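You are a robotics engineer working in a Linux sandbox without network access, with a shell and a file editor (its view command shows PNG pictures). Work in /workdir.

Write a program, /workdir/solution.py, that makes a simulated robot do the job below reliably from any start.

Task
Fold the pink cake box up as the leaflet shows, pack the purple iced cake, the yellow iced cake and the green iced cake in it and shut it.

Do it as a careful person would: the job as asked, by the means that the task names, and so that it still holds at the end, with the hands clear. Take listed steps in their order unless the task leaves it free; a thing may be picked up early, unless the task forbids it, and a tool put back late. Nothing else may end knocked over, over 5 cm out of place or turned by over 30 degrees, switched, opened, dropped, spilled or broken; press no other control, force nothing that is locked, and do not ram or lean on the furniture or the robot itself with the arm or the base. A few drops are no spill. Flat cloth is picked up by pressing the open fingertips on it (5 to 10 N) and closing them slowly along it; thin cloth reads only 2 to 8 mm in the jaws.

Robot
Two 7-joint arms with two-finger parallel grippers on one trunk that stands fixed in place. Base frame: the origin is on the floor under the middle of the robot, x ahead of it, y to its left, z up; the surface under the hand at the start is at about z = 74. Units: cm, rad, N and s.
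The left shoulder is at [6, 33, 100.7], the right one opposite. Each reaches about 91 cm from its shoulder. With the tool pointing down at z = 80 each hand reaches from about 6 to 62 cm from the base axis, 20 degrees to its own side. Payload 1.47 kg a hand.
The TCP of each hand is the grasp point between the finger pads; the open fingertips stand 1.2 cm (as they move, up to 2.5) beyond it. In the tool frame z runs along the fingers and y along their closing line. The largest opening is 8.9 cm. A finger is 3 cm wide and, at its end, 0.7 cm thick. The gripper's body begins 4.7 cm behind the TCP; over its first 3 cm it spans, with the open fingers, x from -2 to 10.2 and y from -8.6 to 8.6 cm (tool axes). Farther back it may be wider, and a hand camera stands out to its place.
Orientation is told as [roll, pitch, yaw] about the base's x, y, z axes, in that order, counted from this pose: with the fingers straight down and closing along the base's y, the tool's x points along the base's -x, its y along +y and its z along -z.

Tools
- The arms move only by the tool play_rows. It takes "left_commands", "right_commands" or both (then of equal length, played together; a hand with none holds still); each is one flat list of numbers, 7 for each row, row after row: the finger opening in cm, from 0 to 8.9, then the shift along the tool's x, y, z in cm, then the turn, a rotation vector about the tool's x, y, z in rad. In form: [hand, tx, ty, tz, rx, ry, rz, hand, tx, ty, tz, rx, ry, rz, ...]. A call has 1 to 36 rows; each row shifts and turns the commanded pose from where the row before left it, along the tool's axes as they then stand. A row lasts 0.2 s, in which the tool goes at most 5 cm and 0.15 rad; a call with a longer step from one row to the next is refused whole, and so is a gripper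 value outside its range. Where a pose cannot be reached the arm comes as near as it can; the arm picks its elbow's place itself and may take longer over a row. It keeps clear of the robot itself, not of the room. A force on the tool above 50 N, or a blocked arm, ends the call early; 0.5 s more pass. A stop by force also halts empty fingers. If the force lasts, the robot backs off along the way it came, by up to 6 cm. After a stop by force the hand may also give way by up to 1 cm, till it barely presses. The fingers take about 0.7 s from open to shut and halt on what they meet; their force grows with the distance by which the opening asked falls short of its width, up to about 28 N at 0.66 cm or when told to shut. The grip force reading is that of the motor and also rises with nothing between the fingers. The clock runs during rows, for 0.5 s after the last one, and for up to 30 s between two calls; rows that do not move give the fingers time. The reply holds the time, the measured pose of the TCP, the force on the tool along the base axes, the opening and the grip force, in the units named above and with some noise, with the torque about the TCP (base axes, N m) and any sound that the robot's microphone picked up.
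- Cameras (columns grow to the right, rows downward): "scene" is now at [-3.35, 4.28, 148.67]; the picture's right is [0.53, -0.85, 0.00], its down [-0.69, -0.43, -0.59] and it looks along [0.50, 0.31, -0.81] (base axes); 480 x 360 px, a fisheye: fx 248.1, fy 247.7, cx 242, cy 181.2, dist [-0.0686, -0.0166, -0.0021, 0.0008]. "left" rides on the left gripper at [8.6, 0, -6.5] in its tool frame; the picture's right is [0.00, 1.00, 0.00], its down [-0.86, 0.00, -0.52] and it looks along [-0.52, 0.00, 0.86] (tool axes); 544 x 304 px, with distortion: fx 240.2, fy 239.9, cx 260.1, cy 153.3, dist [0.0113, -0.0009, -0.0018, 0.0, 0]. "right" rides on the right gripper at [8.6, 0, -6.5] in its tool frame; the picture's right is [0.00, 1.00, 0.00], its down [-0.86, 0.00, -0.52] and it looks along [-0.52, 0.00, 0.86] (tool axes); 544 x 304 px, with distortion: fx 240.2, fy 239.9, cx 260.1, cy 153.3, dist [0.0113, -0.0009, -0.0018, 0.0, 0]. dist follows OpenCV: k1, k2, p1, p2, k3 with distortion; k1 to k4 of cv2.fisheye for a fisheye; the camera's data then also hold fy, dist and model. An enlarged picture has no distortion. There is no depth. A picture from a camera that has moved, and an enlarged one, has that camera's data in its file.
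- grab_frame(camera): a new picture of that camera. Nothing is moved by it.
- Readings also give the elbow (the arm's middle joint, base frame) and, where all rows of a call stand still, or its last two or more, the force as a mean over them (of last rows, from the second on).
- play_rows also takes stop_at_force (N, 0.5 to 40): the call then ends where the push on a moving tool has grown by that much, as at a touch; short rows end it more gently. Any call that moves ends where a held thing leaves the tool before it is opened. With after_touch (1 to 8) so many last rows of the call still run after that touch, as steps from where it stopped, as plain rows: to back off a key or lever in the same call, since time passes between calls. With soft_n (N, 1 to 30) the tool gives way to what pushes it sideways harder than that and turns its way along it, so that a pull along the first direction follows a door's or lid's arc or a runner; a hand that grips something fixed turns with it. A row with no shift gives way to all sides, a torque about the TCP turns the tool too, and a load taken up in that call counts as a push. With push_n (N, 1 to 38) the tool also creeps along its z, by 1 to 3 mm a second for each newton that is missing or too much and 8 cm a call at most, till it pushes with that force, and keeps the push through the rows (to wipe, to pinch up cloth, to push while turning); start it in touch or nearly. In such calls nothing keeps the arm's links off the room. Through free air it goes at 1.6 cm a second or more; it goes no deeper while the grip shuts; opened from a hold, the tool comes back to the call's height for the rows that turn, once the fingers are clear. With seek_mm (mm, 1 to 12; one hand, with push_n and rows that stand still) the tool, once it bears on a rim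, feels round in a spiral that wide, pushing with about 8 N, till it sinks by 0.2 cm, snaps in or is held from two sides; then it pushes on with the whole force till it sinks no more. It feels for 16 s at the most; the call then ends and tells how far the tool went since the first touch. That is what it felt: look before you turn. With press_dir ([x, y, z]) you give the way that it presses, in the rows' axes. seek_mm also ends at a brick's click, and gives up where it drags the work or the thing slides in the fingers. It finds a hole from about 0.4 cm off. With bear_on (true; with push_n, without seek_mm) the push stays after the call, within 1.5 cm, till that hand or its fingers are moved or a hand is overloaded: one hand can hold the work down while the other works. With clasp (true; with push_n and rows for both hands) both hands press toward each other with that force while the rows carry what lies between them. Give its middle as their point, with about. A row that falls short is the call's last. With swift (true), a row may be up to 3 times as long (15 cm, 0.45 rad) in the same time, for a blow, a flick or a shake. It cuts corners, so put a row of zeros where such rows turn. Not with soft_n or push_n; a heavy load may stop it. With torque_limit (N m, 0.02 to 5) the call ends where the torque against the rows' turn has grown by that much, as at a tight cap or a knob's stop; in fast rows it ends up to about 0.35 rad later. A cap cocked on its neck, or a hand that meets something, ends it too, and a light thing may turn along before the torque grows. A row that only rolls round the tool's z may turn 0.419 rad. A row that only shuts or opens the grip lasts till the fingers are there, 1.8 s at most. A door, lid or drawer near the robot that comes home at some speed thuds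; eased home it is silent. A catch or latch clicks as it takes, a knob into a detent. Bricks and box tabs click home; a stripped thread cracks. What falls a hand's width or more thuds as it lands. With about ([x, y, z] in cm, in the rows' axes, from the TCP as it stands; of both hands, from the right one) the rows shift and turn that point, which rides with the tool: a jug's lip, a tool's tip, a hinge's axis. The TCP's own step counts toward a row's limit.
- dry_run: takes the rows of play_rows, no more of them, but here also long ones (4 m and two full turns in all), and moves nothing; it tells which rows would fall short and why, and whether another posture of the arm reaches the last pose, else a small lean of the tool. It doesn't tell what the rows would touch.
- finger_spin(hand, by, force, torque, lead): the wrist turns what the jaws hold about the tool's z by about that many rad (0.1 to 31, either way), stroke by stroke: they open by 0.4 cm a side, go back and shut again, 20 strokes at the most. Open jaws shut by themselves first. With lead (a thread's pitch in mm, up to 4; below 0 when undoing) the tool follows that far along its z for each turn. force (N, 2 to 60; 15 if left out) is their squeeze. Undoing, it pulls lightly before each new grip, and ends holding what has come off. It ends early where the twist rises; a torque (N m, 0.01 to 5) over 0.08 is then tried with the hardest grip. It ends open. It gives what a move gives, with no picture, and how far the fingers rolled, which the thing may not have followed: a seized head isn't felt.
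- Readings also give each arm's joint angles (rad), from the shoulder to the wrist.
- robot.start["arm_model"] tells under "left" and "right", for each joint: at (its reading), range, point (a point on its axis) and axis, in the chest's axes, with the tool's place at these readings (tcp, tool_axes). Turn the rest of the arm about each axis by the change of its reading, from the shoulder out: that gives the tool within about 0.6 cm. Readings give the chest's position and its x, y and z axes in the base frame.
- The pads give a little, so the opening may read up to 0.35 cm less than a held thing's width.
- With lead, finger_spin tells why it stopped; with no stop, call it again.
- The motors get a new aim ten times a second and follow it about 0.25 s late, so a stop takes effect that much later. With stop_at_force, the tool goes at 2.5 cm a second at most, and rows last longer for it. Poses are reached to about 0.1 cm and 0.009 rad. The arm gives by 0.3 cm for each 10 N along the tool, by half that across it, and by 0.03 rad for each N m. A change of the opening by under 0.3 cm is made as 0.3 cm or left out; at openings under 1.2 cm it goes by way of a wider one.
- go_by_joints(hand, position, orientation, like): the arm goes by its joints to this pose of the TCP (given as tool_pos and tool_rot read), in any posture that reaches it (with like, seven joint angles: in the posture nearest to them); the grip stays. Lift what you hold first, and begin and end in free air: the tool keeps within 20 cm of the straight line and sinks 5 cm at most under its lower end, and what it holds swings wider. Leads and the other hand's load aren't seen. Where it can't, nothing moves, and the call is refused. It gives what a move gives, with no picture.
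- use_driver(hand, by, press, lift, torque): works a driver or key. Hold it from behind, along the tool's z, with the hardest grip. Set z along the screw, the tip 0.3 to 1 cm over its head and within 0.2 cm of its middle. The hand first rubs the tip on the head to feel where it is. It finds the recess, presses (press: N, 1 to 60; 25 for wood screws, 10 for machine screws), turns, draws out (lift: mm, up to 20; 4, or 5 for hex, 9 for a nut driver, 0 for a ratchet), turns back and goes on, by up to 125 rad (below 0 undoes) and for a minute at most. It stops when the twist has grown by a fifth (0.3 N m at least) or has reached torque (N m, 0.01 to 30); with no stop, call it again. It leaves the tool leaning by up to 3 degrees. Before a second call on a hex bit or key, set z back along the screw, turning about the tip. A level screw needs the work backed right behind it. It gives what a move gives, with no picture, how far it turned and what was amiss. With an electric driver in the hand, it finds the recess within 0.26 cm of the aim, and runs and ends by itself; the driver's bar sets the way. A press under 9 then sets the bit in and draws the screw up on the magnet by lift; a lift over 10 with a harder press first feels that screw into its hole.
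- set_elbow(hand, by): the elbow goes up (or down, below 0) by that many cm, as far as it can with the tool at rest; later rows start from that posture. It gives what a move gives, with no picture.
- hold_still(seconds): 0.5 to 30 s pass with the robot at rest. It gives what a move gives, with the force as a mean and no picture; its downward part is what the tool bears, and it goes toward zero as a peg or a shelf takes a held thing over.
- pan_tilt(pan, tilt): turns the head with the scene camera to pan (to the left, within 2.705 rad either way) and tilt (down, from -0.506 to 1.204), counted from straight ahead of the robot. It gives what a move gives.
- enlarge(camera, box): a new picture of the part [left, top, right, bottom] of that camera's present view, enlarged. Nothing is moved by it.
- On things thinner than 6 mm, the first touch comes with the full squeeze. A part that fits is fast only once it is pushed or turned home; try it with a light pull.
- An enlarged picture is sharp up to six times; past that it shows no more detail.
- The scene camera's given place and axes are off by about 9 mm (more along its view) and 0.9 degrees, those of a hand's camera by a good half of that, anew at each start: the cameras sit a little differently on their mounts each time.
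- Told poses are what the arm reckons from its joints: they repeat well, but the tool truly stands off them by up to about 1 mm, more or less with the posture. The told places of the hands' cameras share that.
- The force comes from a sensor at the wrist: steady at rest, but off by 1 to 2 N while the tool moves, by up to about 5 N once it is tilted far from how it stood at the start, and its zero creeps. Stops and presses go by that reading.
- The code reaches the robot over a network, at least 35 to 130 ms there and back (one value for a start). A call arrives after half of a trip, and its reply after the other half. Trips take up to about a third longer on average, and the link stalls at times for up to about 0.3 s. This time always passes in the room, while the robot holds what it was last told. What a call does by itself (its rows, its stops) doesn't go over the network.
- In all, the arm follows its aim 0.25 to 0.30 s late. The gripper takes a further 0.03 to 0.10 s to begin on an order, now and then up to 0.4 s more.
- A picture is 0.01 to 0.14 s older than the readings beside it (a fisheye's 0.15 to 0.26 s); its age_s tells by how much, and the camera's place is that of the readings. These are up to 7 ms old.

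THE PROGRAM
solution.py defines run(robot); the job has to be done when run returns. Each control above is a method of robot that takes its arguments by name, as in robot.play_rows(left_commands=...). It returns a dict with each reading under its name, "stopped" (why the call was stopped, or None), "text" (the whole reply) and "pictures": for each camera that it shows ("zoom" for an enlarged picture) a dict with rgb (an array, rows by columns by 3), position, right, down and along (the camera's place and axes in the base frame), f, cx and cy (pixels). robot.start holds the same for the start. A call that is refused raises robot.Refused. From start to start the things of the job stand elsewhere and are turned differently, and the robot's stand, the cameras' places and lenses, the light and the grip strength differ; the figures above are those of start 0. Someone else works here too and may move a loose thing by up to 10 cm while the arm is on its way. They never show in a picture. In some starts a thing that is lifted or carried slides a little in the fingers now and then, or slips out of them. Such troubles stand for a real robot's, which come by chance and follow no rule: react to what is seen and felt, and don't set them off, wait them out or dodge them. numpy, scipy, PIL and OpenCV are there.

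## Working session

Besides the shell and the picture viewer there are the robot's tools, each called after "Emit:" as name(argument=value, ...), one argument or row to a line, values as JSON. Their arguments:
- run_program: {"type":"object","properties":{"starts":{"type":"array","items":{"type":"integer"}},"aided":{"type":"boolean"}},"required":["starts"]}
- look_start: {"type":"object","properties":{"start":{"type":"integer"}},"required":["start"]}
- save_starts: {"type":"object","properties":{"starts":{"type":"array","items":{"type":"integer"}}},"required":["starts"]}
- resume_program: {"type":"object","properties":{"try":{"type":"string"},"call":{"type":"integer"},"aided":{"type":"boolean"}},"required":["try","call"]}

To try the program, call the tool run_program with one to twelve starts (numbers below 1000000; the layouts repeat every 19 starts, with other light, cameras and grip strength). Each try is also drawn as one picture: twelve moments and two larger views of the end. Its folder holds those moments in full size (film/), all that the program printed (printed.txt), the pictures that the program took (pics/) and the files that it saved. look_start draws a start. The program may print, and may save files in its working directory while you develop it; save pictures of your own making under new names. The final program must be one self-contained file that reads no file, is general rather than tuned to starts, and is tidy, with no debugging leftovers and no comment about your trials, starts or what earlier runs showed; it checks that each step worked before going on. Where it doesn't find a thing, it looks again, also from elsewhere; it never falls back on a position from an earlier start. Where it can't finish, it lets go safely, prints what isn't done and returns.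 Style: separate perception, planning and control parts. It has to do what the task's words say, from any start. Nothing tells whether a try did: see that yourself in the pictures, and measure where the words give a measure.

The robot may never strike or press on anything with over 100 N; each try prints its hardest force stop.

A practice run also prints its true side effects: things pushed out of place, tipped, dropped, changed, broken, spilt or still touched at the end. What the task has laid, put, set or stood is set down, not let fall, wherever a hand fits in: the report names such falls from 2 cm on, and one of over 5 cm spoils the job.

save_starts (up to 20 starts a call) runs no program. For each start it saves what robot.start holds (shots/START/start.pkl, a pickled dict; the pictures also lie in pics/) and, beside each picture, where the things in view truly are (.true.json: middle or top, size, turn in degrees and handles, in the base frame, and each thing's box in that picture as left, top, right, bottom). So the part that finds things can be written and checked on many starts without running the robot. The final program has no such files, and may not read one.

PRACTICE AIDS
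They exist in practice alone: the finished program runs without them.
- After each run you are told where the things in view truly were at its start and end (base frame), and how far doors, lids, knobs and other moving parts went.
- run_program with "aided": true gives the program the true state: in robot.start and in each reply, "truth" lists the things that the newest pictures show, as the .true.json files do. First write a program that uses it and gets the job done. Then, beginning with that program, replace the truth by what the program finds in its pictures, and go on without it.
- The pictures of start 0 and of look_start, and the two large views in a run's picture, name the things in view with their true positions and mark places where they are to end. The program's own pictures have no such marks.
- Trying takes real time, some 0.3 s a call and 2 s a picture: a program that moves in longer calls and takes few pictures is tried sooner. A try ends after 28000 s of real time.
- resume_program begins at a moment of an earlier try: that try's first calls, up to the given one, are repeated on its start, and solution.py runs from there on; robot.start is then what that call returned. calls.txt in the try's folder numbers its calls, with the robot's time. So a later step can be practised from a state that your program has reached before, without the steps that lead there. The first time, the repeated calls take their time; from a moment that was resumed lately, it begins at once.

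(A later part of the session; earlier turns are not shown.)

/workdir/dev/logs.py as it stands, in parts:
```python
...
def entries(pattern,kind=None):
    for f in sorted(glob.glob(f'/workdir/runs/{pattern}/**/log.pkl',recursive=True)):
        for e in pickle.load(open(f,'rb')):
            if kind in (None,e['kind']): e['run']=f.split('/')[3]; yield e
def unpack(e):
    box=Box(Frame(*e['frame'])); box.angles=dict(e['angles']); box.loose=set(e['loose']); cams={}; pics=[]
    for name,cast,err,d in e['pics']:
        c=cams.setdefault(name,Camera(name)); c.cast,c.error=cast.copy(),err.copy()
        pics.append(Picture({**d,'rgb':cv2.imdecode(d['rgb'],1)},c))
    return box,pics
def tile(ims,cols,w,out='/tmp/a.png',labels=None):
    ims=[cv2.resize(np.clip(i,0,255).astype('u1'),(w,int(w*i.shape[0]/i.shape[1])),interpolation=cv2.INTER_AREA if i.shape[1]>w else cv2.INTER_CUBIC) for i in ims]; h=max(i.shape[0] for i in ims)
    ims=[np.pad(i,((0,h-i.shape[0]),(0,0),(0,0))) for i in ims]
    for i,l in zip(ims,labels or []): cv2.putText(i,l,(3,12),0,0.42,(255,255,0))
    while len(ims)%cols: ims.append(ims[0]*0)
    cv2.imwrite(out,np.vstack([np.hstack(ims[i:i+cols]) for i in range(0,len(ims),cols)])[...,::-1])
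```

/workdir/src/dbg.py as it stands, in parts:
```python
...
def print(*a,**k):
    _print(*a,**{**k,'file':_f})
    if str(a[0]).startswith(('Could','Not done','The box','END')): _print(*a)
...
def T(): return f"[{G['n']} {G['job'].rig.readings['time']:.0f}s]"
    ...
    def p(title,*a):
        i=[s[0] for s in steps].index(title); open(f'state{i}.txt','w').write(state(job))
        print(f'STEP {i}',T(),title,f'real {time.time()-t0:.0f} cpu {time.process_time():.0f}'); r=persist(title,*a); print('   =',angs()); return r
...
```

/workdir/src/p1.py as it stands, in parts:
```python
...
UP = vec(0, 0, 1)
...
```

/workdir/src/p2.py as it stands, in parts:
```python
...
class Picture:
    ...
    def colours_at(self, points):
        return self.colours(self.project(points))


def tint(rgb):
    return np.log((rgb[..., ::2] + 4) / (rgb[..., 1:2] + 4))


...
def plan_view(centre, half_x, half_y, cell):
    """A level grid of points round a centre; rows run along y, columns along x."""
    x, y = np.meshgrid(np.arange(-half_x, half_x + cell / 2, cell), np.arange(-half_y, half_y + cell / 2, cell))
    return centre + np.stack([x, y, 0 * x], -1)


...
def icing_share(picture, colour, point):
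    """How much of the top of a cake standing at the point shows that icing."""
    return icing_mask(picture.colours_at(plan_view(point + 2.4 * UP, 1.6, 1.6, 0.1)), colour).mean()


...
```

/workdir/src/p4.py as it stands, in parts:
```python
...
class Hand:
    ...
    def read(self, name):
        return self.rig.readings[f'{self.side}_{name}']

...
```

```bash
cd /workdir && python3 dev/d.py '057_start15' ; python3 dev/d.py '057_start5' 14 | head -40; python3 dev/d.py '057_start5' 0 13
```

```text
##### 057_start15
STEP 0 [0 0s] find the blank and the cakes
   fit [3 3s] s 0.93/193 at [57.84 18.44 74. ] -77.8 err [2.24 0.04] 1.2
STEP 1 [38 60s] slide the blank into place
   cake [73 112s] green 1 NONE [69.1, -19.4, 75.2]
   fit [95 153s] lrs 0.10/31 at [47.08 6.28 74. ] -42.3 err [-1.22 -2.82] 14.7
   fit [95 153s] lrs 0.10/31 at [47.03 7.21 74. ] -45.2 err [-1.27 -1.89] 11.8
   fit [95 153s] lrs 0.70/226 at [48.18 9.12 74. ] -56.8 err [-0.12 0.02] 0.2
   fit [116 190s] lrs 0.18/65 at [49.31 2.93 74. ] -4.6 err [ 0.31 -0.47] 8.4
STEP 5 [263 460s] fold the near back ear
   fit [267 464s] ls 0.66/113 at [49.88 2.55 74. ] -2.2 err [-0.02 0.05] -0.2
STEP 7 [301 536s] fold the near front ear
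   = RS=82 LS=80 RFE=87 LFE=88 RBE=85 LBE=84
STEP 8 [312 560s] raise the front wall
   = RS=82 LS=80 RFE=87 LFE=88 RBE=85 LBE=84 FW=39 WT=9 IW=1
STEP 9 [329 596s] roll the inner wall over the ears
   [357 652s] heard: click, click
   = RS=90 LS=89 RFE=90 LFE=90 RBE=85 LBE=84 FW=89 WT=80 IW=99 BW=1
STEP 12 [432 803s] fold the flap
   = RS=90 LS=89 RFE=90 LFE=90 RBE=85 LBE=83 FW=89 WT=80 IW=99 LW=91 RW=93 FL=66
STEP 13 [468 863s] raise the back wall
   = RS=90 LS=89 RFE=90 LFE=90 RBE=86 LBE=85 FW=89 WT=81 IW=98 BW=45 LID=6 LW=91 RW=93 FL=66
STEP 14 [493 926s] pack the purple cake
   share [507 942s] purple 0.06 [ 0.08 -0.04 1.2 ] -140.0 0 [0.0, 0.1]
   share [515 950s] purple 0.05 [ 0.07 -0.06 1.2 ] -140.0 0 [0.1, 0.1]
   share [523 958s] purple 0.06 [ 0.07 -0.08 1.2 ] -140.0 0 [0.0, 0.0]
   share [531 967s] purple 0.06 [ 0.06 -0.06 1.2 ] -140.0 0 [0.1, 0.0]
   share [539 975s] purple 0.05 [ 0.07 -0.05 1.2 ] -140.0 0 [0.0, 0.0]
   share [547 983s] purple 0.04 [ 0.07 -0.08 1.2 ] -140.0 0 [0.1, 0.1]
   Could not pack the purple cake: the purple cake does not keep still
   share [563 1002s] purple 0.05 [ 0.07 -0.05 1.2 ] -140.0 0 [0.1, 0.1]
   share [571 1010s] purple 0.06 [ 0.07 -0.07 1.2 ] -140.0 0 [0.0, 0.3]
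   share [579 1018s] purple 0.05 [ 0.07 -0.06 1.2 ] -140.0 0 [0.1, 0.0]
   share [587 1026s] purple 0.05 [ 0.06 -0.04 1.2 ] -140.0 0 [0.1, 0.2]
   share [595 1035s] purple 0.05 [ 0.07 -0.06 1.2 ] -140.0 0 [0.2, 0.0]
   share [603 1044s] purple 0.05 [ 0.06 -0.05 1.2 ] -140.0 0 [0.0, 0.1]
   Could not pack the purple cake: the purple cake does not keep still
   share [619 1061s] purple 0.07 [ 0.04 -0.05 1.2 ] -140.0 0 [0.0, 0.1]
   share [627 1069s] purple 0.05 [ 0.08 -0.04 1.2 ] -140.0 0 [0.2, 0.0]
   share [635 1077s] purple 0.06 [ 0.07 -0.06 1.2 ] -140.0 0 [0.1, 0.0]
   share [643 1085s] purple 0.06 [ 0.08 -0.08 1.2 ] -140.0 0 [0.1, 0.0]
   share [651 1094s] purple 0.06 [ 0.09 -0.05 1.2 ] -140.0 0 [0.1, 0.0]
   share [659 1102s] purple 0.07 [ 0.09 -0.06 1.2 ] -140.0 0 [0.1, 0.0]
   Could not pack the purple cake: the purple cake does not keep still
   END [662 1106s] real 1566
##### 057_start5
STEP 14 [517 905s] pack the purple cake
   fit [522 910s] rs 0.88/279 at [47.67 7.95 73.9 ] -2.9 err [-0.23 0.05] 0.1
   share [531 920s] purple 0.22 [ 0.07 -0.24 1.3 ] -154.0 0 [0.0, 0.1]
   cake [535 923s] purple 1 [67.55 46.05] 26 0.08 err [-0.05 0.25] 0 0
   share [539 928s] purple 0.31 [ 0.05 -0.25 1.3 ] -154.0 0 [0.1, 0.1]
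   cake [543 931s] purple 1 [67.56 46.05] 26 0.09 err [-0.04 0.25] 0 0
   share [547 935s] purple 0.23 [ 0.04 -0.25 1.3 ] -154.0 0 [0.0, 0.1]
   cake [551 938s] purple 1 [67.56 46.05] 25 0.09 err [-0.04 0.25] -1 0
   share [555 942s] purple 0.24 [ 0.04 -0.25 1.3 ] -154.0 0 [0.1, 0.0]
   share [563 952s] purple 0.28 [ 0.07 -0.24 1.3 ] -154.0 0 [0.0, 0.1]
   cake [567 955s] purple 1 [67.53 46.07] 25 0.09 err [-0.07 0.27] -1 0
   share [571 959s] purple 0.3 [ 0.07 -0.27 1.3 ] -154.0 0 [0.1, 0.1]
   Could not pack the purple cake: the purple cake does not keep still
   fit [579 968s] rs 0.91/290 at [47.66 7.95 73.9 ] -2.9 err [-0.24 0.05] 0.1
   cake [580 968s] purple 1 NONE [67.6, 45.8, 75.2]
   share [594 984s] purple 0.29 [ 0.06 -0.24 1.3 ] -154.0 0 [0.0, 0.0]
   share [602 992s] purple 0.26 [ 0.07 -0.24 1.3 ] -154.0 0 [0.0, 0.0]
   cake [606 995s] purple 1 [67.53 46.06] 25 0.08 err [-0.07 0.26] -1 0
   share [610 999s] purple 0.29 [ 0.07 -0.26 1.3 ] -154.0 0 [0.0, 0.0]
   share [618 1008s] purple 0.28 [ 0.06 -0.23 1.3 ] -154.0 0 [0.0, 0.2]
   share [626 1016s] purple 0.24 [ 0.05 -0.24 1.3 ] -154.0 0 [0.0, 0.0]
   cake [630 1019s] purple 1 [67.53 46.08] 26 0.1 err [-0.07 0.28] 0 0
   share [634 1023s] purple 0.21 [ 0.07 -0.28 1.3 ] -154.0 0 [0.1, 0.0]
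   Could not pack the purple cake: the purple cake does not keep still
   fit [642 1032s] rs 0.93/296 at [47.69 7.99 73.9 ] -2.9 err [-0.21 0.09] 0.1
   cake [643 1032s] purple 1 NONE [67.6, 45.8, 75.2]
   share [657 1047s] purple 0.24 [ 0.07 -0.24 1.3 ] -154.0 0 [0.0, 0.0]
   share [665 1055s] purple 0.23 [ 0.06 -0.21 1.3 ] -154.0 0 [0.0, 0.0]
   share [673 1062s] purple 0.36 [ 0.06 -0.24 1.3 ] -154.0 0 [0.0, 0.0]
   cake [677 1065s] purple 1 [67.54 46.05] 25 0.08 err [-0.06 0.25] -1 0
   share [681 1069s] purple 0.32 [ 0.06 -0.25 1.3 ] -154.0 0 [0.1, 0.0]
   share [689 1077s] purple 0.3 [ 0.07 -0.24 1.3 ] -154.0 0 [0.1, 0.0]
   cake [693 1080s] purple 1 [67.56 46.05] 26 0.09 err [-0.04 0.25] 0 0
   share [697 1084s] purple 0.31 [ 0.04 -0.25 1.3 ] -154.0 0 [0.0, 0.1]
   Could not pack the purple cake: the purple cake does not keep still
   END [700 1089s] real 1467
##### 057_start5
STEP 0 [0 0s] find the blank and the cakes
   fit [3 2s] s 0.99/223 at [49.7 20.71 74. ] -102.1 err [2.1 1.71] 0.9
STEP 1 [38 59s] slide the blank into place
   fit [95 143s] lrs 0.08/26 at [43.21 10.2 73.9 ] -54.0 err [-1.79 -2.4 ] 18.0
   fit [95 143s] lrs 0.17/55 at [44.25 11.56 73.9 ] -60.2 err [-0.75 -1.04] 11.8
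   fit [137 209s] lrs 0.11/42 at [47.26 7.32 73.9 ] 0.9 err [ 0.16 -0.88] 17.9
   fit [137 209s] lrs 0.12/45 at [47.46 7.34 73.9 ] 2.6 err [ 0.36 -0.86] 19.6
   fit [137 209s] lrs 0.11/41 at [47.45 7.41 73.9 ] 3.2 err [ 0.35 -0.79] 20.2
STEP 3 [234 368s] fold the far side
   crease far front ear -29.0 true -20.2
STEP 5 [286 467s] fold the near back ear
   fit [290 471s] ls 0.64/106 at [47.62 7.6 73.9 ] -2.7 err [-0.08 -0. ] -0.7
STEP 7 [323 539s] fold the near front ear
   = RS=81 LS=82 RFE=86 LFE=87 RBE=85 LBE=85
STEP 8 [334 562s] raise the front wall
   = RS=81 LS=82 RFE=86 LFE=87 RBE=85 LBE=85 FW=42 WT=1 IW=1
STEP 9 [351 596s] roll the inner wall over the ears
   fit [365 621s] rs 0.91/124 at [47.59 7.66 73.9 ] -3.1 err [-0.21 -0.04] -1.1
   [379 648s] heard: click, click
   = RS=90 LS=90 RFE=90 LFE=90 RBE=85 LBE=85 FW=89 WT=80 IW=99
STEP 12 [455 790s] fold the flap
   = RS=90 LS=90 RFE=90 LFE=90 RBE=85 LBE=85 FW=89 WT=80 IW=98 LW=91 RW=94 FL=66
STEP 13 [492 847s] raise the back wall
   = RS=90 LS=90 RFE=90 LFE=90 RBE=86 LBE=86 FW=89 WT=81 IW=98 BW=46 LID=7 LW=91 RW=94 FL=66
```

```bash
cd /workdir && for s in 0 1 2 3 4 6 9 16; do python3 dev/d.py "057_start$s" | cut -c1-150; done
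```

```text
##### 057_start0
STEP 0 [0 0s] find the blank and the cakes
   fit [3 2s] s 1.00/208 at [51.7 24.48 74. ] -59.4 err [1.5 0.38] -0.4
STEP 1 [38 57s] slide the blank into place
   cake [50 81s] green 1 [64.27 7.14] -32 0.12 err [0.27 0.14] 0 0
   share [54 85s] green 0.0 [ 5.83 -7.24 1.18] 147.0 0 [0.0, 0.1]
   cake [58 89s] green 1 [70.4 0.07] -36 0.16 err [0.3 0.17] -3 0
   cake [61 91s] green 1 [70.36 -0.04] -34 0.11 err [0.26 0.06] -1 0
   cake [84 112s] green 1 NONE [69.0, -10.5, 75.2]
   fit [106 151s] lrs 0.13/52 at [49.38 11.77 74.02] 0.0 err [ 1.28 -2.23] 15.0
STEP 2 [168 247s] fold the near side
   crease near back ear -18.5 true -13.2
STEP 3 [203 313s] fold the far side
   fit [214 331s] lrs 0.99/333 at [49.61 12.28 74.02] -1.3 err [0.21 0.08] 0.7
STEP 5 [255 417s] fold the near back ear
   fit [259 421s] ls 0.66/113 at [49.6 12.39 74.02] -1.2 err [0.1 0.09] 0.8
STEP 7 [292 490s] fold the near front ear
   = RS=83 LS=81 RFE=88 LFE=87 RBE=84 LBE=85
STEP 8 [303 512s] raise the front wall
   = RS=83 LS=81 RFE=88 LFE=87 RBE=84 LBE=85 FW=42 WT=1 IW=1
STEP 9 [320 547s] roll the inner wall over the ears
   Could not roll the inner wall over the ears: the tabs did not click home
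   [382 660s] heard: click, click
   = RS=92 LS=89 RFE=90 LFE=90 RBE=84 LBE=85 FW=89 WT=82 IW=96 BW=1
STEP 12 [463 813s] fold the flap
   = RS=92 LS=89 RFE=90 LFE=90 RBE=84 LBE=84 FW=89 WT=83 IW=96 LW=92 RW=95 FL=66
STEP 13 [499 871s] raise the back wall
   = RS=90 LS=89 RFE=90 LFE=90 RBE=86 LBE=85 FW=89 WT=83 IW=96 BW=46 LID=6 LW=92 RW=95 FL=66
STEP 15 [552 966s] pack the yellow cake
   cake [562 978s] yellow 1 [53.91 49.15] -37 0.13 err [ 0.31 -0.05] -1 0
STEP 17 [608 1040s] shut the lid
   crease lid 97.5 true 92.1
   = RS=90 LS=89 RFE=90 LFE=90 RBE=89 LBE=89 FW=89 WT=83 IW=96 BW=87 LID=92 LW=92 RW=95 FL=87
   The box is folded, packed and shut.
   END [637 1096s] real 1480
##### 057_start1
STEP 0 [0 0s] find the blank and the cakes
   fit [3 2s] s 0.94/195 at [61.64 21.02 74. ] 95.7 err [1.54 1.82] -0.3
STEP 1 [38 60s] slide the blank into place
   fit [114 160s] lrs 0.11/39 at [54.32 13.8 73.97] 49.7 err [-1.98 -0.2 ] -14.3
   fit [114 160s] lrs 0.13/45 at [55.21 13.55 73.97] 54.0 err [-1.09 -0.45] -10.0
   fit [174 255s] llrrs 0.94/994 at [50.3 11.69 73.97] 2.7 err [-0.1 0.09] -1.3
STEP 2 [174 255s] fold the near side
   fit [182 264s] lrs 0.77/306 at [50.31 11.65 73.97] 2.8 err [-0.09 0.05] -1.2
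   fit [193 283s] rs 0.90/275 at [50.22 11.65 73.97] 2.6 err [-0.18 0.05] -1.4
   fit [210 322s] rs 0.87/208 at [50.25 11.7 73.97] 2.5 err [-0.15 0.1 ] -1.5
STEP 3 [210 322s] fold the far side
   fit [221 338s] lrs 0.86/300 at [50.33 11.7 73.97] 2.6 err [-0.17 0.1 ] -1.4
   fit [232 357s] ls 0.92/245 at [50.47 11.78 73.97] 2.8 err [-0.03 0.08] -1.2
STEP 4 [250 398s] fold the far back ear
   fit [255 403s] ls 0.88/192 at [50.45 11.78 73.97] 2.8 err [-0.05 0.08] -1.2
   fit [262 421s] ls 0.86/170 at [50.45 11.75 73.97] 2.8 err [-0.15 0.05] -1.2
STEP 5 [262 421s] fold the near back ear
   fit [266 425s] ls 0.60/107 at [50.45 11.72 73.97] 2.7 err [-0.15 0.02] -1.3
   fit [273 443s] ls 0.92/192 at [50.47 11.74 73.97] 2.8 err [-0.13 0.04] -1.2
   crease near back ear 89.5 true 83.9
STEP 6 [273 443s] fold the far front ear
   fit [283 458s] lrs 0.84/239 at [50.4 11.7 73.97] 2.8 err [-0.1 0.1] -1.2
   fit [293 475s] rs 0.89/161 at [50.38 11.66 73.97] 2.7 err [-0.12 0.06] -1.3
   fit [300 493s] rs 0.86/183 at [50.4 11.68 73.97] 2.7 err [-0.1 0.08] -1.3
STEP 7 [300 493s] fold the near front ear
   fit [304 498s] rs 0.87/151 at [50.38 11.47 73.97] 2.6 err [-0.12 -0.13] -1.4
   fit [311 516s] rs 0.93/195 at [50.38 11.6 73.97] 2.7 err [-0.12 0. ] -1.3
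   = RS=87 LS=81 RFE=86 LFE=88 RBE=84 LBE=84
STEP 8 [311 516s] raise the front wall
   fit [316 523s] rs 0.91/192 at [50.37 11.6 73.97] 2.6 err [-0.13 0. ] -1.4
   fit [328 550s] rs 0.99/103 at [50.42 11.74 73.97] 2.7 err [-0.08 0.14] -1.3
   = RS=87 LS=81 RFE=86 LFE=88 RBE=84 LBE=84 FW=42 WT=2 IW=1
STEP 9 [328 550s] roll the inner wall over the ears
   fit [342 575s] rs 0.80/117 at [50.36 11.71 73.97] 2.7 err [-0.14 0.11] -1.3
   [354 599s] heard: click, click
   = RS=90 LS=90 RFE=90 LFE=90 RBE=84 LBE=84 FW=89 WT=80 IW=99 BW=1
STEP 10 [356 604s] fold the near wing
   fit [367 618s] lrs 0.76/368 at [50.35 11.7 73.97] 2.5 err [-0.15 0.1 ] -1.5
   fit [378 637s] ls 0.83/299 at [50.32 11.78 73.97] 2.2 err [-0.28 -0.02] -1.8
STEP 11 [393 674s] fold the far wing
   fit [413 702s] ls 0.95/259 at [50.47 11.97 73.97] 2.1 err [-0.23 0.07] -0.9
STEP 12 [429 740s] fold the flap
   = RS=90 LS=90 RFE=90 LFE=90 RBE=84 LBE=84 FW=89 WT=80 IW=99 LW=91 RW=93 FL=65
STEP 13 [465 797s] raise the back wall
   fit [490 855s] rs 0.86/301 at [50.59 11.81 73.97] 1.7 err [-0.11 0.01] -1.3
   = RS=90 LS=90 RFE=90 LFE=90 RBE=86 LBE=86 FW=89 WT=81 IW=98 BW=45 LID=6 LW=91 RW=93 FL=65
STEP 17 [574 958s] shut the lid
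   fit [602 1010s] rs 0.83/274 at [50.58 11.81 73.97] 1.8 err [-0.12 0.01] -1.2
   = RS=90 LS=90 RFE=90 LFE=90 RBE=89 LBE=89 FW=89 WT=81 IW=98 BW=87 LID=94 LW=91 RW=93 FL=86
   The box is folded, packed and shut.
   END [603 1011s] real 1394
##### 057_start2
STEP 0 [0 0s] find the blank and the cakes
   fit [3 2s] s 0.99/195 at [41.67 17.53 74. ] -82.1 err [-0.83 0.83] -0.1
STEP 1 [38 56s] slide the blank into place
   Could not slide the blank into place: the right hand came down on something
   fit [110 151s] lrs 0.06/24 at [42.82 3.68 73.97] -41.8 err [ 2.02 -3.22] 19.2
   fit [110 151s] lrs 0.07/26 at [42.99 3. 73.97] -39.9 err [ 2.19 -3.9 ] 21.1
   fit [110 151s] lrs 0.08/31 at [43.6 2.73 73.97] -37.7 err [ 2.8 -4.17] 23.3
STEP 5 [258 418s] fold the near back ear
   fit [262 422s] ls 0.59/97 at [46.89 2.51 73.97] -2.2 err [-0.01 0.01] -0.2
STEP 7 [295 490s] fold the near front ear
   = RS=82 LS=82 RFE=87 LFE=88 RBE=85 LBE=85
STEP 8 [306 513s] raise the front wall
   crease front wall 43.5 true 36.3
   = RS=82 LS=82 RFE=87 LFE=88 RBE=85 LBE=85 FW=36 WT=12 IW=1
STEP 9 [323 548s] roll the inner wall over the ears
   [349 599s] heard: click, click
   = RS=90 LS=90 RFE=90 LFE=90 RBE=85 LBE=85 FW=89 WT=80 IW=98 BW=1
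STEP 12 [425 741s] fold the flap
   = RS=90 LS=90 RFE=90 LFE=90 RBE=85 LBE=85 FW=89 WT=80 IW=98 LW=92 RW=93 FL=65
STEP 13 [461 799s] raise the back wall
   = RS=90 LS=90 RFE=90 LFE=90 RBE=86 LBE=86 FW=89 WT=81 IW=98 BW=46 LID=6 LW=92 RW=93 FL=65
STEP 17 [591 987s] shut the lid
   = RS=90 LS=90 RFE=90 LFE=90 RBE=89 LBE=89 FW=89 WT=81 IW=98 BW=87 LID=95 LW=92 RW=93 FL=85
   The box is folded, packed and shut.
   END [620 1044s] real 1511
##### 057_start3
STEP 0 [0 0s] find the blank and the cakes
   fit [3 2s] s 0.99/177 at [38.35 21.83 74. ] -92.1 err [ 0.55 -0.47] -0.1
STEP 1 [38 57s] slide the blank into place
   fit [114 156s] lrs 0.09/36 at [43.63 8.06 73.95] -40.5 err [ 4.43 -3.74] 26.5
   fit [114 156s] lrs 0.08/34 at [43.64 8.05 73.95] -40.5 err [ 4.44 -3.75] 26.5
   fit [158 221s] lrs 0.57/218 at [46.41 7.82 73.95] -11.8 err [ 0.01 -0.08] 2.2
   fit [218 311s] llrrs 0.96/1023 at [47.27 7.48 73.95] -0.7 err [0.07 0.08] 1.3
STEP 2 [218 311s] fold the near side
   fit [226 319s] lrs 0.81/324 at [47.24 7.48 73.95] -0.8 err [0.04 0.08] 1.2
   fit [237 337s] rs 0.90/253 at [47.38 7.48 73.95] -0.7 err [0.18 0.08] 1.3
   fit [253 374s] rs 0.88/175 at [47.3 7.47 73.95] -0.8 err [ 0.1 -0.03] 1.2
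STEP 3 [253 374s] fold the far side
   fit [264 391s] lrs 0.86/292 at [47.34 7.51 73.95] -0.8 err [0.14 0.11] 1.2
   fit [292 448s] ls 0.89/163 at [47.3 7.54 73.95] -0.7 err [0. 0.04] 1.3
STEP 4 [292 448s] fold the far back ear
   fit [297 454s] ls 0.88/199 at [47.3 7.55 73.95] -0.7 err [0. 0.05] 1.3
   fit [304 473s] ls 0.90/180 at [47.33 7.53 73.95] -0.6 err [0.03 0.03] 1.4
STEP 5 [304 473s] fold the near back ear
   fit [308 477s] ls 0.79/128 at [47.3 7.72 73.95] -0.6 err [0. 0.22] 1.4
   fit [315 495s] ls 0.89/177 at [47.37 7.54 73.95] -0.6 err [0.07 0.04] 1.4
STEP 6 [315 495s] fold the far front ear
   fit [325 510s] lrs 0.89/252 at [47.37 7.55 73.95] -0.7 err [0.07 0.05] 1.3
   fit [335 526s] rs 0.84/171 at [47.44 7.29 73.95] -0.7 err [ 0.14 -0.21] 1.3
   fit [342 546s] rs 0.90/187 at [47.42 7.42 73.95] -0.8 err [ 0.12 -0.08] 1.2
STEP 7 [342 546s] fold the near front ear
   fit [346 550s] rs 0.83/140 at [47.44 7.52 73.95] -0.7 err [0.14 0.02] 1.3
   fit [353 569s] rs 0.88/180 at [47.41 7.54 73.95] -0.8 err [0.11 0.04] 1.2
   crease near front ear 92.5 true 86.0
   = RS=85 LS=82 RFE=89 LFE=86 RBE=84 LBE=86
STEP 8 [353 569s] raise the front wall
   fit [370 603s] rs 0.99/93 at [47.45 7.56 73.95] -0.6 err [0.05 0.06] 1.4
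   = RS=85 LS=82 RFE=89 LFE=86 RBE=84 LBE=86 FW=42 WT=1 IW=1
STEP 9 [370 603s] roll the inner wall over the ears
   [395 652s] heard: click, click
   = RS=90 LS=90 RFE=90 LFE=90 RBE=84 LBE=86 FW=89 WT=80 IW=99 BW=1
STEP 12 [472 794s] fold the flap
   fit [492 821s] ls 0.75/228 at [48.01 7.9 73.95] -0.6 err [0.41 0.1 ] 1.4
   fit [492 821s] ls 0.75/228 at [48.01 7.9 73.95] -0.6 err [0.41 0.1 ] 1.4
   = RS=90 LS=90 RFE=90 LFE=90 RBE=84 LBE=86 FW=89 WT=80 IW=99 LW=93 RW=93 FL=65
STEP 13 [508 850s] raise the back wall
   = RS=90 LS=90 RFE=90 LFE=90 RBE=86 LBE=86 FW=89 WT=81 IW=98 BW=45 LID=6 LW=93 RW=93 FL=65
STEP 14 [533 909s] pack the purple cake
   cake [543 920s] purple 1 [35.29 43.55] 24 0.1 err [0.09 0.25] 0 0
STEP 17 [617 1015s] shut the lid
   = RS=90 LS=90 RFE=90 LFE=90 RBE=89 LBE=89 FW=89 WT=81 IW=98 BW=87 LID=93 LW=93 RW=93 FL=86
   The box is folded, packed and shut.
   END [646 1069s] real 1537
##### 057_start4
STEP 0 [0 0s] find the blank and the cakes
   fit [3 2s] s 1.00/224 at [52.71 11.78 74. ] -57.7 err [-0.09 -0.22] -0.7
STEP 1 [38 60s] slide the blank into place
   fit [133 189s] lrs 0.32/126 at [47.04 1.16 73.97] -7.9 err [-0.66 -4.14] 2.1
   fit [133 189s] lrs 0.37/146 at [47.21 2.34 73.97] -9.9 err [-0.49 -2.96] 0.1
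   fit [133 189s] lrs 0.79/267 at [47.67 4.95 73.97] -9.9 err [-0.03 -0.35] 0.1
STEP 2 [193 284s] fold the near side
   Could not fold the near side: the edge slipped off the pad
   SHORT [220 332s] left [-0.96 0.29 -2.02] 0.041 [0.278, 0.627, 0.031, 1.827, 0.855, 1.107, -0.278]
   crease near back ear -24.5 true -17.5
STEP 5 [306 501s] fold the near back ear
   fit [310 505s] ls 0.61/93 at [47.61 2.61 73.97] -1.0 err [-0.09 -0.09] -0.0
STEP 7 [344 576s] fold the near front ear
   = RS=82 LS=81 RFE=87 LFE=87 RBE=85 LBE=85
STEP 8 [355 599s] raise the front wall
   = RS=82 LS=81 RFE=87 LFE=87 RBE=85 LBE=85 FW=42 WT=1 IW=1
STEP 9 [372 634s] roll the inner wall over the ears
   [398 685s] heard: click, click
   = RS=90 LS=90 RFE=90 LFE=90 RBE=85 LBE=85 FW=89 WT=81 IW=98 BW=1
STEP 12 [474 832s] fold the flap
   Could not fold the flap: the edge slipped off the pad
   crease flap 6.0 true 11.1
   = RS=90 LS=90 RFE=90 LFE=90 RBE=85 LBE=85 FW=89 WT=81 IW=98 LW=93 RW=95 FL=66
STEP 13 [536 929s] raise the back wall
   = RS=90 LS=90 RFE=90 LFE=90 RBE=87 LBE=86 FW=89 WT=82 IW=97 BW=47 LID=6 LW=93 RW=95 FL=66
STEP 14 [561 987s] pack the purple cake
   fit [566 992s] rs 0.95/260 at [47.45 2.85 73.97] -1.2 err [-0.25 -0.05] -0.2
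STEP 16 [617 1065s] pack the green cake
   fit [622 1070s] rs 0.97/264 at [47.5 2.86 73.97] -1.1 err [-0.2 -0.04] -0.1
STEP 17 [645 1099s] shut the lid
   = RS=90 LS=90 RFE=90 LFE=90 RBE=89 LBE=89 FW=89 WT=82 IW=97 BW=87 LID=94 LW=93 RW=95 FL=86
   The box is folded, packed and shut.
   END [674 1157s] real 1637
##### 057_start6
STEP 0 [0 0s] find the blank and the cakes
   fit [3 2s] s 0.99/181 at [57.21 10.42 74. ] -158.5 err [0.71 0.72] 0.5
STEP 1 [38 61s] slide the blank into place
   fit [114 163s] lrs 0.10/38 at [45.57 9.53 73.95] -112.5 err [-3.73 -0.57] 17.5
   fit [114 163s] lrs 0.13/52 at [46.54 9.87 73.95] -115.8 err [-2.76 -0.23] 14.2
   fit [114 163s] lrs 0.12/47 at [47.18 9.91 73.95] -115.6 err [-2.12 -0.19] 14.4
   fit [137 202s] lrs 0.08/23 at [41.05 5.65 73.95] -71.6 err [-5.05 -1.75] 23.4
   fit [137 202s] lrs 0.09/28 at [40.45 5.6 73.95] -74.8 err [-5.65 -1.8 ] 20.2
   fit [137 202s] lrs 0.09/25 at [40.35 5.6 73.95] -75.2 err [-5.75 -1.8 ] 19.8
   fit [160 242s] lrs 0.28/92 at [44.3 5.57 73.95] -60.4 err [-0.8 -0.03] 6.6
   Could not slide the blank into place: the blank does not get there
STEP 5 [353 570s] fold the near back ear
   fit [357 573s] ls 0.60/88 at [47.5 2.25 73.95] -2.9 err [0. 0.05] -0.9
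STEP 7 [390 639s] fold the near front ear
   = RS=84 LS=82 RFE=87 LFE=89 RBE=85 LBE=84
STEP 8 [401 662s] raise the front wall
   crease front wall 43.5 true 36.9
   = RS=84 LS=82 RFE=87 LFE=88 RBE=85 LBE=84 FW=37 WT=13 IW=1
STEP 9 [418 697s] roll the inner wall over the ears
   fit [432 722s] rs 0.80/144 at [47.17 2.28 73.95] -3.8 err [-0.33 0.08] -1.8
   fit [432 722s] rs 0.81/145 at [47.18 2.28 73.95] -3.8 err [-0.32 0.08] -1.8
   [445 748s] heard: click, click
   = RS=90 LS=90 RFE=90 LFE=90 RBE=85 LBE=84 FW=89 WT=80 IW=99 BW=1
STEP 10 [447 753s] fold the near wing
   fit [458 767s] lrs 0.87/405 at [47.17 2.35 73.95] -3.7 err [-0.23 0.15] -0.7
STEP 12 [520 889s] fold the flap
   = RS=90 LS=90 RFE=90 LFE=90 RBE=85 LBE=84 FW=89 WT=80 IW=99 LW=91 RW=94 FL=66
STEP 13 [556 945s] raise the back wall
   = RS=90 LS=89 RFE=90 LFE=90 RBE=86 LBE=86 FW=89 WT=81 IW=98 BW=46 LID=7 LW=91 RW=94 FL=66
STEP 15 [609 1046s] pack the yellow cake
   fit [614 1051s] rs 0.92/279 at [47.36 2.57 73.95] -4.8 err [-0.24 0.07] -0.8
STEP 17 [669 1118s] shut the lid
   = RS=90 LS=89 RFE=90 LFE=90 RBE=89 LBE=89 FW=89 WT=81 IW=98 BW=87 LID=94 LW=91 RW=94 FL=86
   The box is folded, packed and shut.
   END [698 1173s] real 1578
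##### 057_start9
STEP 0 [0 0s] find the blank and the cakes
   fit [3 2s] s 1.00/164 at [46.46 22.13 74. ] -71.7 err [-0.04 2.23] 0.3
STEP 1 [38 58s] slide the blank into place
   cake [70 100s] green 1 [ 35.03 -13.01] -88 0.13 err [-0.27 -0.01] -1 0
   fit [115 156s] lrs 0.13/54 at [42.91 5.06 73.97] -39.2 err [-0.29 -3.24] 11.8
   fit [115 156s] lrs 0.17/70 at [42.87 5.85 73.97] -36.1 err [-0.33 -2.45] 14.9
   fit [115 156s] lrs 0.16/63 at [43.38 6.41 73.97] -36.4 err [ 0.18 -1.89] 14.6
STEP 2 [177 250s] fold the near side
   crease near back ear -20.0 true -14.2
STEP 3 [212 314s] fold the far side
   fit [223 331s] lrs 0.97/332 at [46.4 2.44 73.97] -3.5 err [-0.2 -0.06] -0.5
   crease far front ear -25.0 true -19.6
STEP 5 [264 413s] fold the near back ear
   fit [268 416s] ls 0.59/101 at [46.54 2.41 73.97] -3.5 err [-0.06 -0.09] -0.5
STEP 7 [302 483s] fold the near front ear
   fit [306 487s] rs 0.89/136 at [46.56 2.28 73.97] -3.5 err [-0.04 -0.22] -0.5
   = RS=80 LS=80 RFE=85 LFE=87 RBE=85 LBE=84
STEP 8 [313 505s] raise the front wall
   Could not raise the front wall: it stands at 0 degrees
   SHORT [331 541s] left [-0.67 0.26 -1.75] 0.024 [0.347, 0.335, 0.056, 2.276, 1.189, 0.653, -0.686]
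   = RS=80 LS=80 RFE=85 LFE=87 RBE=85 LBE=84 FW=42 WT=1 IW=1
STEP 9 [360 590s] roll the inner wall over the ears
   [386 638s] heard: click, click
   = RS=90 LS=90 RFE=90 LFE=90 RBE=85 LBE=84 FW=89 WT=80 IW=99 BW=1
STEP 12 [463 778s] fold the flap
   = RS=90 LS=90 RFE=90 LFE=90 RBE=85 LBE=84 FW=89 WT=80 IW=99 LW=92 RW=93 FL=66
STEP 13 [499 834s] raise the back wall
   = RS=90 LS=90 RFE=90 LFE=90 RBE=86 LBE=86 FW=89 WT=81 IW=98 BW=47 LID=6 LW=92 RW=93 FL=66
STEP 17 [628 1014s] shut the lid
   = RS=90 LS=89 RFE=90 LFE=90 RBE=89 LBE=89 FW=89 WT=81 IW=98 BW=87 LID=93 LW=92 RW=93 FL=86
   The box is folded, packed and shut.
   END [657 1070s] real 1497
##### 057_start16
STEP 0 [0 0s] find the blank and the cakes
   fit [3 2s] s 1.00/207 at [39.28 33.82 74. ] -111.8 err [-1.52 3.12] -0.8
STEP 1 [38 60s] slide the blank into place
   share [54 90s] yellow 0.0 [ 8.75 -3.17 1.23] 127.0 0 [0.0, 0.0]
   cake [58 93s] yellow 1 [61.91 45.31] -52 0.14 err [ 0.11 -0.29] 1 0
   fit [125 179s] lrs 0.18/62 at [39.97 20.75 73.97] -62.1 err [-0.53 -1.75] 15.9
   fit [125 179s] lrs 0.20/70 at [40. 21.11 73.97] -65.1 err [-0.5 -1.39] 12.9
   fit [125 179s] lrs 0.55/193 at [40.23 22.3 73.97] -75.9 err [-0.27 -0.2 ] 2.1
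   fit [167 248s] lrs 0.11/44 at [44.23 16.5 73.97] -0.8 err [ 0.53 -1.3 ] 17.2
   fit [167 248s] lrs 0.13/48 at [44.33 16.37 73.97] -2.6 err [ 0.63 -1.43] 15.4
   fit [167 248s] lrs 0.13/51 at [44.36 16.58 73.97] -4.8 err [ 0.66 -1.22] 13.2
STEP 5 [317 517s] fold the near back ear
   fit [321 522s] ls 0.60/107 at [44.36 16.99 73.97] -0.9 err [ 0.06 -0.01] 1.1
STEP 7 [355 593s] fold the near front ear
   = RS=82 LS=81 RFE=88 LFE=85 RBE=86 LBE=86
STEP 8 [366 616s] raise the front wall
   = RS=82 LS=81 RFE=88 LFE=85 RBE=86 LBE=86 FW=42 WT=4 IW=1
STEP 9 [383 651s] roll the inner wall over the ears
   [410 705s] heard: click, click
   = RS=92 LS=90 RFE=90 LFE=90 RBE=86 LBE=86 FW=89 WT=80 IW=98
STEP 11 [449 782s] fold the far wing
   fit [469 812s] ls 0.93/217 at [44.45 16.86 73.97] -1.8 err [ 0.15 -0.34] 1.2
   fit [485 850s] ls 0.83/167 at [44.35 16.92 73.97] -2.2 err [ 0.05 -0.28] 0.8
STEP 12 [485 850s] fold the flap
   fit [506 879s] ls 0.96/255 at [44.53 17.15 73.97] -1.8 err [ 0.13 -0.05] 1.2
   = RS=92 LS=90 RFE=90 LFE=90 RBE=86 LBE=86 FW=89 WT=81 IW=98 LW=91 RW=94 FL=66
STEP 13 [522 910s] raise the back wall
   = RS=91 LS=90 RFE=90 LFE=90 RBE=88 LBE=86 FW=89 WT=81 IW=98 BW=46 LID=6 LW=91 RW=94 FL=66
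STEP 14 [547 968s] pack the purple cake
   fit [552 974s] rs 0.91/258 at [44.19 17.02 73.97] -1.3 err [-0.21 -0.08] 0.7
STEP 15 [575 1008s] pack the yellow cake
   fit [580 1012s] rs 0.90/255 at [44.2 17.08 73.97] -1.3 err [-0.2 -0.02] 0.7
STEP 17 [631 1076s] shut the lid
   = RS=91 LS=90 RFE=90 LFE=90 RBE=89 LBE=89 FW=89 WT=82 IW=98 BW=87 LID=92 LW=91 RW=94 FL=87
   The box is folded, packed and shut.
   END [660 1132s] real 1557
```

```bash
cd /workdir && cat dev/logs.py; cat > /tmp/s1.py <<'E'
import sys; sys.path.insert(0,'/workdir/dev')
exec(open('/workdir/dev/logs.py').read())
E
grep -h "share" runs/057*/dbg.txt | awk '{print $4,$5}' | sort | uniq -c | sort -k2,2 -k3,3n | awk '{printf "%s:%s(%s) ",$2,$3,$1}'
```

```text
import pickle,glob,sys,time
exec(''.join(open(f'/workdir/src/p{i}.py').read() for i in (1,2,3)))
np.set_printoptions(precision=2,suppress=True,linewidth=200)
def entries(pattern,kind=None):
    for f in sorted(glob.glob(f'/workdir/runs/{pattern}/**/log.pkl',recursive=True)):
        for e in pickle.load(open(f,'rb')):
            if kind in (None,e['kind']): e['run']=f.split('/')[3]; yield e
def unpack(e):
    box=Box(Frame(*e['frame'])); box.angles=dict(e['angles']); box.loose=set(e['loose']); cams={}; pics=[]
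    for name,cast,err,d in e['pics']:
        c=cams.setdefault(name,Camera(name)); c.cast,c.error=cast.copy(),err.copy()
        pics.append(Picture({**d,'rgb':cv2.imdecode(d['rgb'],1)},c))
    return box,pics
def tile(ims,cols,w,out='/tmp/a.png',labels=None):
    ims=[cv2.resize(np.clip(i,0,255).astype('u1'),(w,int(w*i.shape[0]/i.shape[1])),interpolation=cv2.INTER_AREA if i.shape[1]>w else cv2.INTER_CUBIC) for i in ims]; h=max(i.shape[0] for i in ims)
    ims=[np.pad(i,((0,h-i.shape[0]),(0,0),(0,0))) for i in ims]
    for i,l in zip(ims,labels or []): cv2.putText(i,l,(3,12),0,0.42,(255,255,0))
    while len(ims)%cols: ims.append(ims[0]*0)
    cv2.imwrite(out,np.vstack([np.hstack(ims[i:i+cols]) for i in range(0,len(ims),cols)])[...,::-1])
green:0.0(1) green:0.96(2) green:0.97(4) green:0.98(11) green:0.99(13) green:1.0(42) purple:0.04(1) purple:0.05(8) purple:0.06(7) purple:0.07(2) purple:0.21(1) purple:0.22(1) purple:0.23(2) purple:0.24(3) purple:0.26(1) purple:0.28(2) purple:0.29(2) purple:0.3(2) purple:0.31(2) purple:0.32(1) purple:0.36(1) purple:0.77(1) purple:0.8(1) purple:0.81(1) purple:0.87(1) purple:0.88(1) purple:0.93(1) purple:0.95(1) purple:0.97(4) purple:0.98(4) purple:0.99(6) purple:1.0(23) yellow:0.0(1) yellow:0.94(1) yellow:0.96(3) yellow:0.97(4) yellow:0.98(7) yellow:0.99(11) yellow:1.0(30) 
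```

```bash
cd /workdir && cat > /tmp/s1.py <<'E'
exec(open('/workdir/dev/logs.py').read())
ims=[];lab=[];seen=set()
for e in entries('057*','share'):
    if e['colour']!='purple': continue
    box,(p,)=unpack(e); s=icing_share(p,'purple',e['point'])
    rgb=p.colours_at(plan_view(e['point']+2.4*UP,1.6,1.6,0.1)); t=tint(rgb).reshape(-1,2)
    if e['run'] not in seen:
        seen.add(e['run']); ims.append(p.rgb); lab.append(f"{e['run']} {s:.2f}")
        print(e['run'],round(s,2),np.percentile(t,[10,50,90],axis=0).T.ravel(),np.median(rgb.reshape(-1,3),0),p.camera.cast)
tile(ims,4,340,labels=lab)
E
python3 /tmp/s1.py
```

```text
057_start0 0.97 [ 0.14  0.29  0.32 -0.02  0.27  0.37] [47.81 36.   45.5 ] [-0.02 -0.01]
057_start1 0.97 [ 0.14  0.3   0.33 -0.02  0.27  0.37] [40.51 29.96 37.02] [-0.04  0.06]
057_start15 0.06 [ 0.13  0.21  0.24 -0.13  0.04  0.11] [54.37 43.52 45.26] [-0.03 -0.  ]
057_start16 0.81 [ 0.15  0.28  0.31 -0.06  0.16  0.37] [43.73 32.93 37.82] [ 0.06 -0.03]
057_start2 0.98 [ 0.16  0.3   0.34 -0.03  0.27  0.38] [48.89 35.34 44.4 ] [-0.  0.]
057_start3 0.87 [ 0.13  0.26  0.29 -0.02  0.21  0.37] [53.28 41.55 51.65] [-0.   -0.03]
057_start4 0.99 [0.14 0.27 0.3  0.02 0.27 0.34] [58.88 45.22 58.26] [-0.03  0.04]
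057_start5 0.22 [ 0.12  0.21  0.25 -0.12  0.08  0.17] [44.22 35.   38.42] [0.04 0.01]
057_start6 0.88 [ 0.12  0.26  0.3  -0.04  0.18  0.37] [45.6  35.6  42.44] [ 0.01 -0.07]
057_start9 1.0 [0.12 0.19 0.27 0.07 0.22 0.31] [156.08 127.77 162.12] [-0.01 -0.05]
```

View /tmp/a.png

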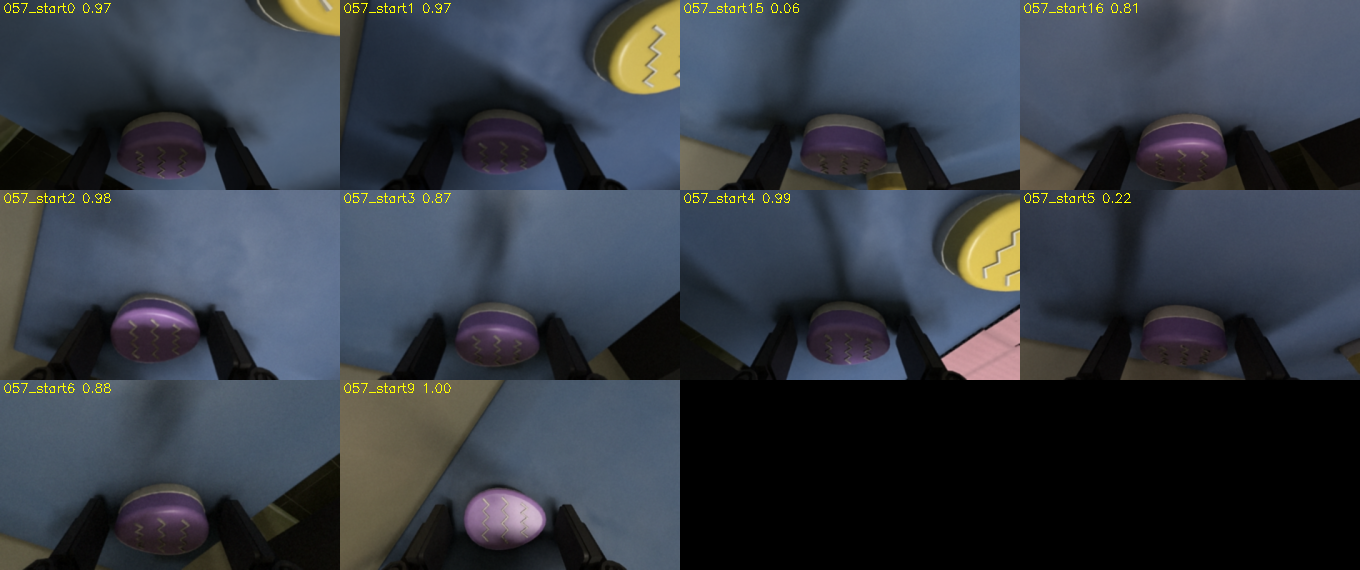

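```bash
cd /workdir && grep -H "share" runs/057*/dbg.txt | grep -v "start15\|start5/" | sed 's/runs.057_start//; s/.dbg.txt: *share//' | python3 -c "
import sys,re
for l in sys.stdin:
    n=[float(x) for x in re.findall(r'-?\d+\.?\d*',l)]
    if max(n[-2:])>0.4 or abs(n[6]-1.2)>0.15 or n[8]>0: print(re.sub(' +',' ',l.rstrip()))
" | awk 'NR%2==1' | head -50; grep -h "held thing" runs/057*/dbg.txt | head; cat runs/057_start3/printed.txt | head -20
```

```text
0 [69 100s] green 1.0 [-0.16 -0.26 1.38] 147.0 0 [0.1, 1.4]
0 [542 946s] purple 1.0 [-0.09 -0.01 1.58] 139.0 1 [1.6, 0.1]
0 [570 986s] yellow 1.0 [-0.11 -0.05 1.58] 144.0 0 [1.2, 0.1]
0 [598 1025s] green 0.98 [-0.04 -0.05 1.38] 146.0 0 [0.1, 1.0]
1 [58 93s] yellow 1.0 [-0.09 0. 1.53] -38.0 0 [1.3, 0.1]
1 [77 112s] green 1.0 [ 0.05 -0. 1.53] -129.0 1 [0.0, 1.1]
1 [508 873s] purple 0.99 [0.07 0.1 1.43] -54.0 0 [1.6, 0.0]
1 [536 909s] yellow 1.0 [0.07 0.07 1.53] -38.0 0 [1.2, 0.1]
1 [564 944s] green 1.0 [ 0.06 -0.16 1.53] -129.0 1 [0.0, 0.9]
16 [69 105s] yellow 1.0 [0.12 0.08 1.53] 127.0 0 [1.5, 0.0]
16 [88 126s] green 1.0 [ 0.04 -0.1 1.43] 12.0 0 [0.0, 1.0]
16 [565 988s] purple 0.8 [ 0.24 -0.2 1.53] 54.0 0 [1.4, 0.0]
16 [593 1025s] yellow 1.0 [0.18 0.12 1.63] 127.0 0 [1.3, 0.1]
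16 [621 1061s] green 1.0 [0.03 0.01 1.63] 12.0 0 [0.2, 1.2]
2 [73 104s] green 1.0 [ 0.02 -0.09 1.53] 36.0 0 [0.1, 1.1]
2 [504 877s] purple 1.0 [ 0.01 -0.02 1.43] -63.0 0 [1.4, 0.0]
2 [523 895s] purple 1.0 [0.05 0.02 1.53] -63.0 0 [1.4, 0.0]
2 [552 933s] yellow 0.97 [ 0. -0.17 1.33] -8.0 0 [1.2, 0.0]
2 [581 972s] green 0.98 [ 0.08 -0.14 1.23] 37.0 0 [0.0, 0.8]
3 [58 88s] yellow 1.0 [ 0.04 -0.2 1.65] -178.0 0 [1.3, 0.0]
3 [77 106s] green 1.0 [0.04 0.07 1.45] -53.0 0 [0.1, 0.8]
3 [551 928s] purple 0.98 [ 0.11 -0.15 1.65] -155.0 0 [1.3, 0.0]
3 [579 965s] yellow 0.98 [ 0.07 -0.28 1.45] -178.0 0 [1.7, 0.0]
3 [607 1001s] green 1.0 [-0.02 0.01 1.55] -53.0 0 [0.1, 1.9]
4 [58 94s] purple 1.0 [-0.01 0.13 1.63] -28.0 0 [1.3, 0.0]
4 [77 115s] yellow 1.0 [0.01 0.12 1.53] -42.0 0 [1.5, 0.0]
4 [96 135s] green 1.0 [ 0.01 -0.09 1.53] 13.0 0 [0.0, 1.8]
4 [579 1006s] purple 1.0 [0. 0.26 1.73] -28.0 0 [1.1, 0.1]
4 [607 1046s] yellow 1.0 [0.13 0.16 1.63] -42.0 0 [1.0, 0.1]
4 [635 1084s] green 1.0 [-0.04 0.02 1.53] 13.0 0 [0.1, 1.2]
6 [58 92s] yellow 0.94 [-0.04 0.01 1.45] 112.0 0 [1.5, 0.1]
6 [77 113s] green 1.0 [ 0.05 -0.13 1.45] -169.0 0 [0.2, 1.2]
6 [599 1023s] purple 0.95 [ 0.11 -0.19 1.55] 34.0 0 [1.6, 0.0]
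6 [631 1068s] yellow 0.99 [-0.02 0.01 1.25] 112.0 0 [0.7, 0.0]
6 [659 1103s] green 1.0 [-0.04 -0.11 1.35] -169.0 0 [0.0, 1.4]
9 [59 90s] yellow 1.0 [0.14 0. 1.43] 91.0 0 [1.0, 0.0]
9 [78 108s] green 1.0 [0.17 0.01 1.53] -87.0 0 [0.1, 1.4]
9 [543 911s] purple 1.0 [-0.03 0.07 1.33] -58.0 0 [0.8, 0.1]
9 [562 930s] purple 0.97 [0.19 0.1 1.63] -58.0 0 [1.6, 0.0]
9 [590 966s] yellow 1.0 [ 0.12 -0.07 1.33] 91.0 0 [1.9, 0.0]
9 [618 1001s] green 1.0 [0.2 0.03 1.53] -87.0 1 [0.0, 0.7]
    STOP [340 585s] stopped in row 5 (right hand): the held thing left the tool; the commanded pose is now the measured one
    STOP [348 588s] stopped in row 5 (right hand): the held thing left the tool; the commanded pose is now the measured one
    STOP [348 634s] stopped in row 4 (right hand): the held thing left the tool; the commanded pose is now the measured one
    STOP [548 930s] stopped in row 5 (left hand): the held thing left the tool; the commanded pose is now the measured one
    STOP [577 968s] stopped in row 5 (right hand): the held thing left the tool; the commanded pose is now the measured one
    STOP [374 639s] stopped in row 7 (right hand): the held thing left the tool; the commanded pose is now the measured one
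    STOP [437 734s] stopped in row 4 (right hand): the held thing left the tool; the commanded pose is now the measured one
    STOP [439 736s] stopped in row 5 (right hand): the held thing left the tool; the commanded pose is now the measured one
    STOP [627 1065s] stopped in row 5 (left hand): the held thing left the tool; the commanded pose is now the measured one
    STOP [55 87s] stopped in row 5 (left hand): the held thing left the tool; the commanded pose is now the measured one
The box is folded, packed and shut.
END [646 1069s] real 1537
```

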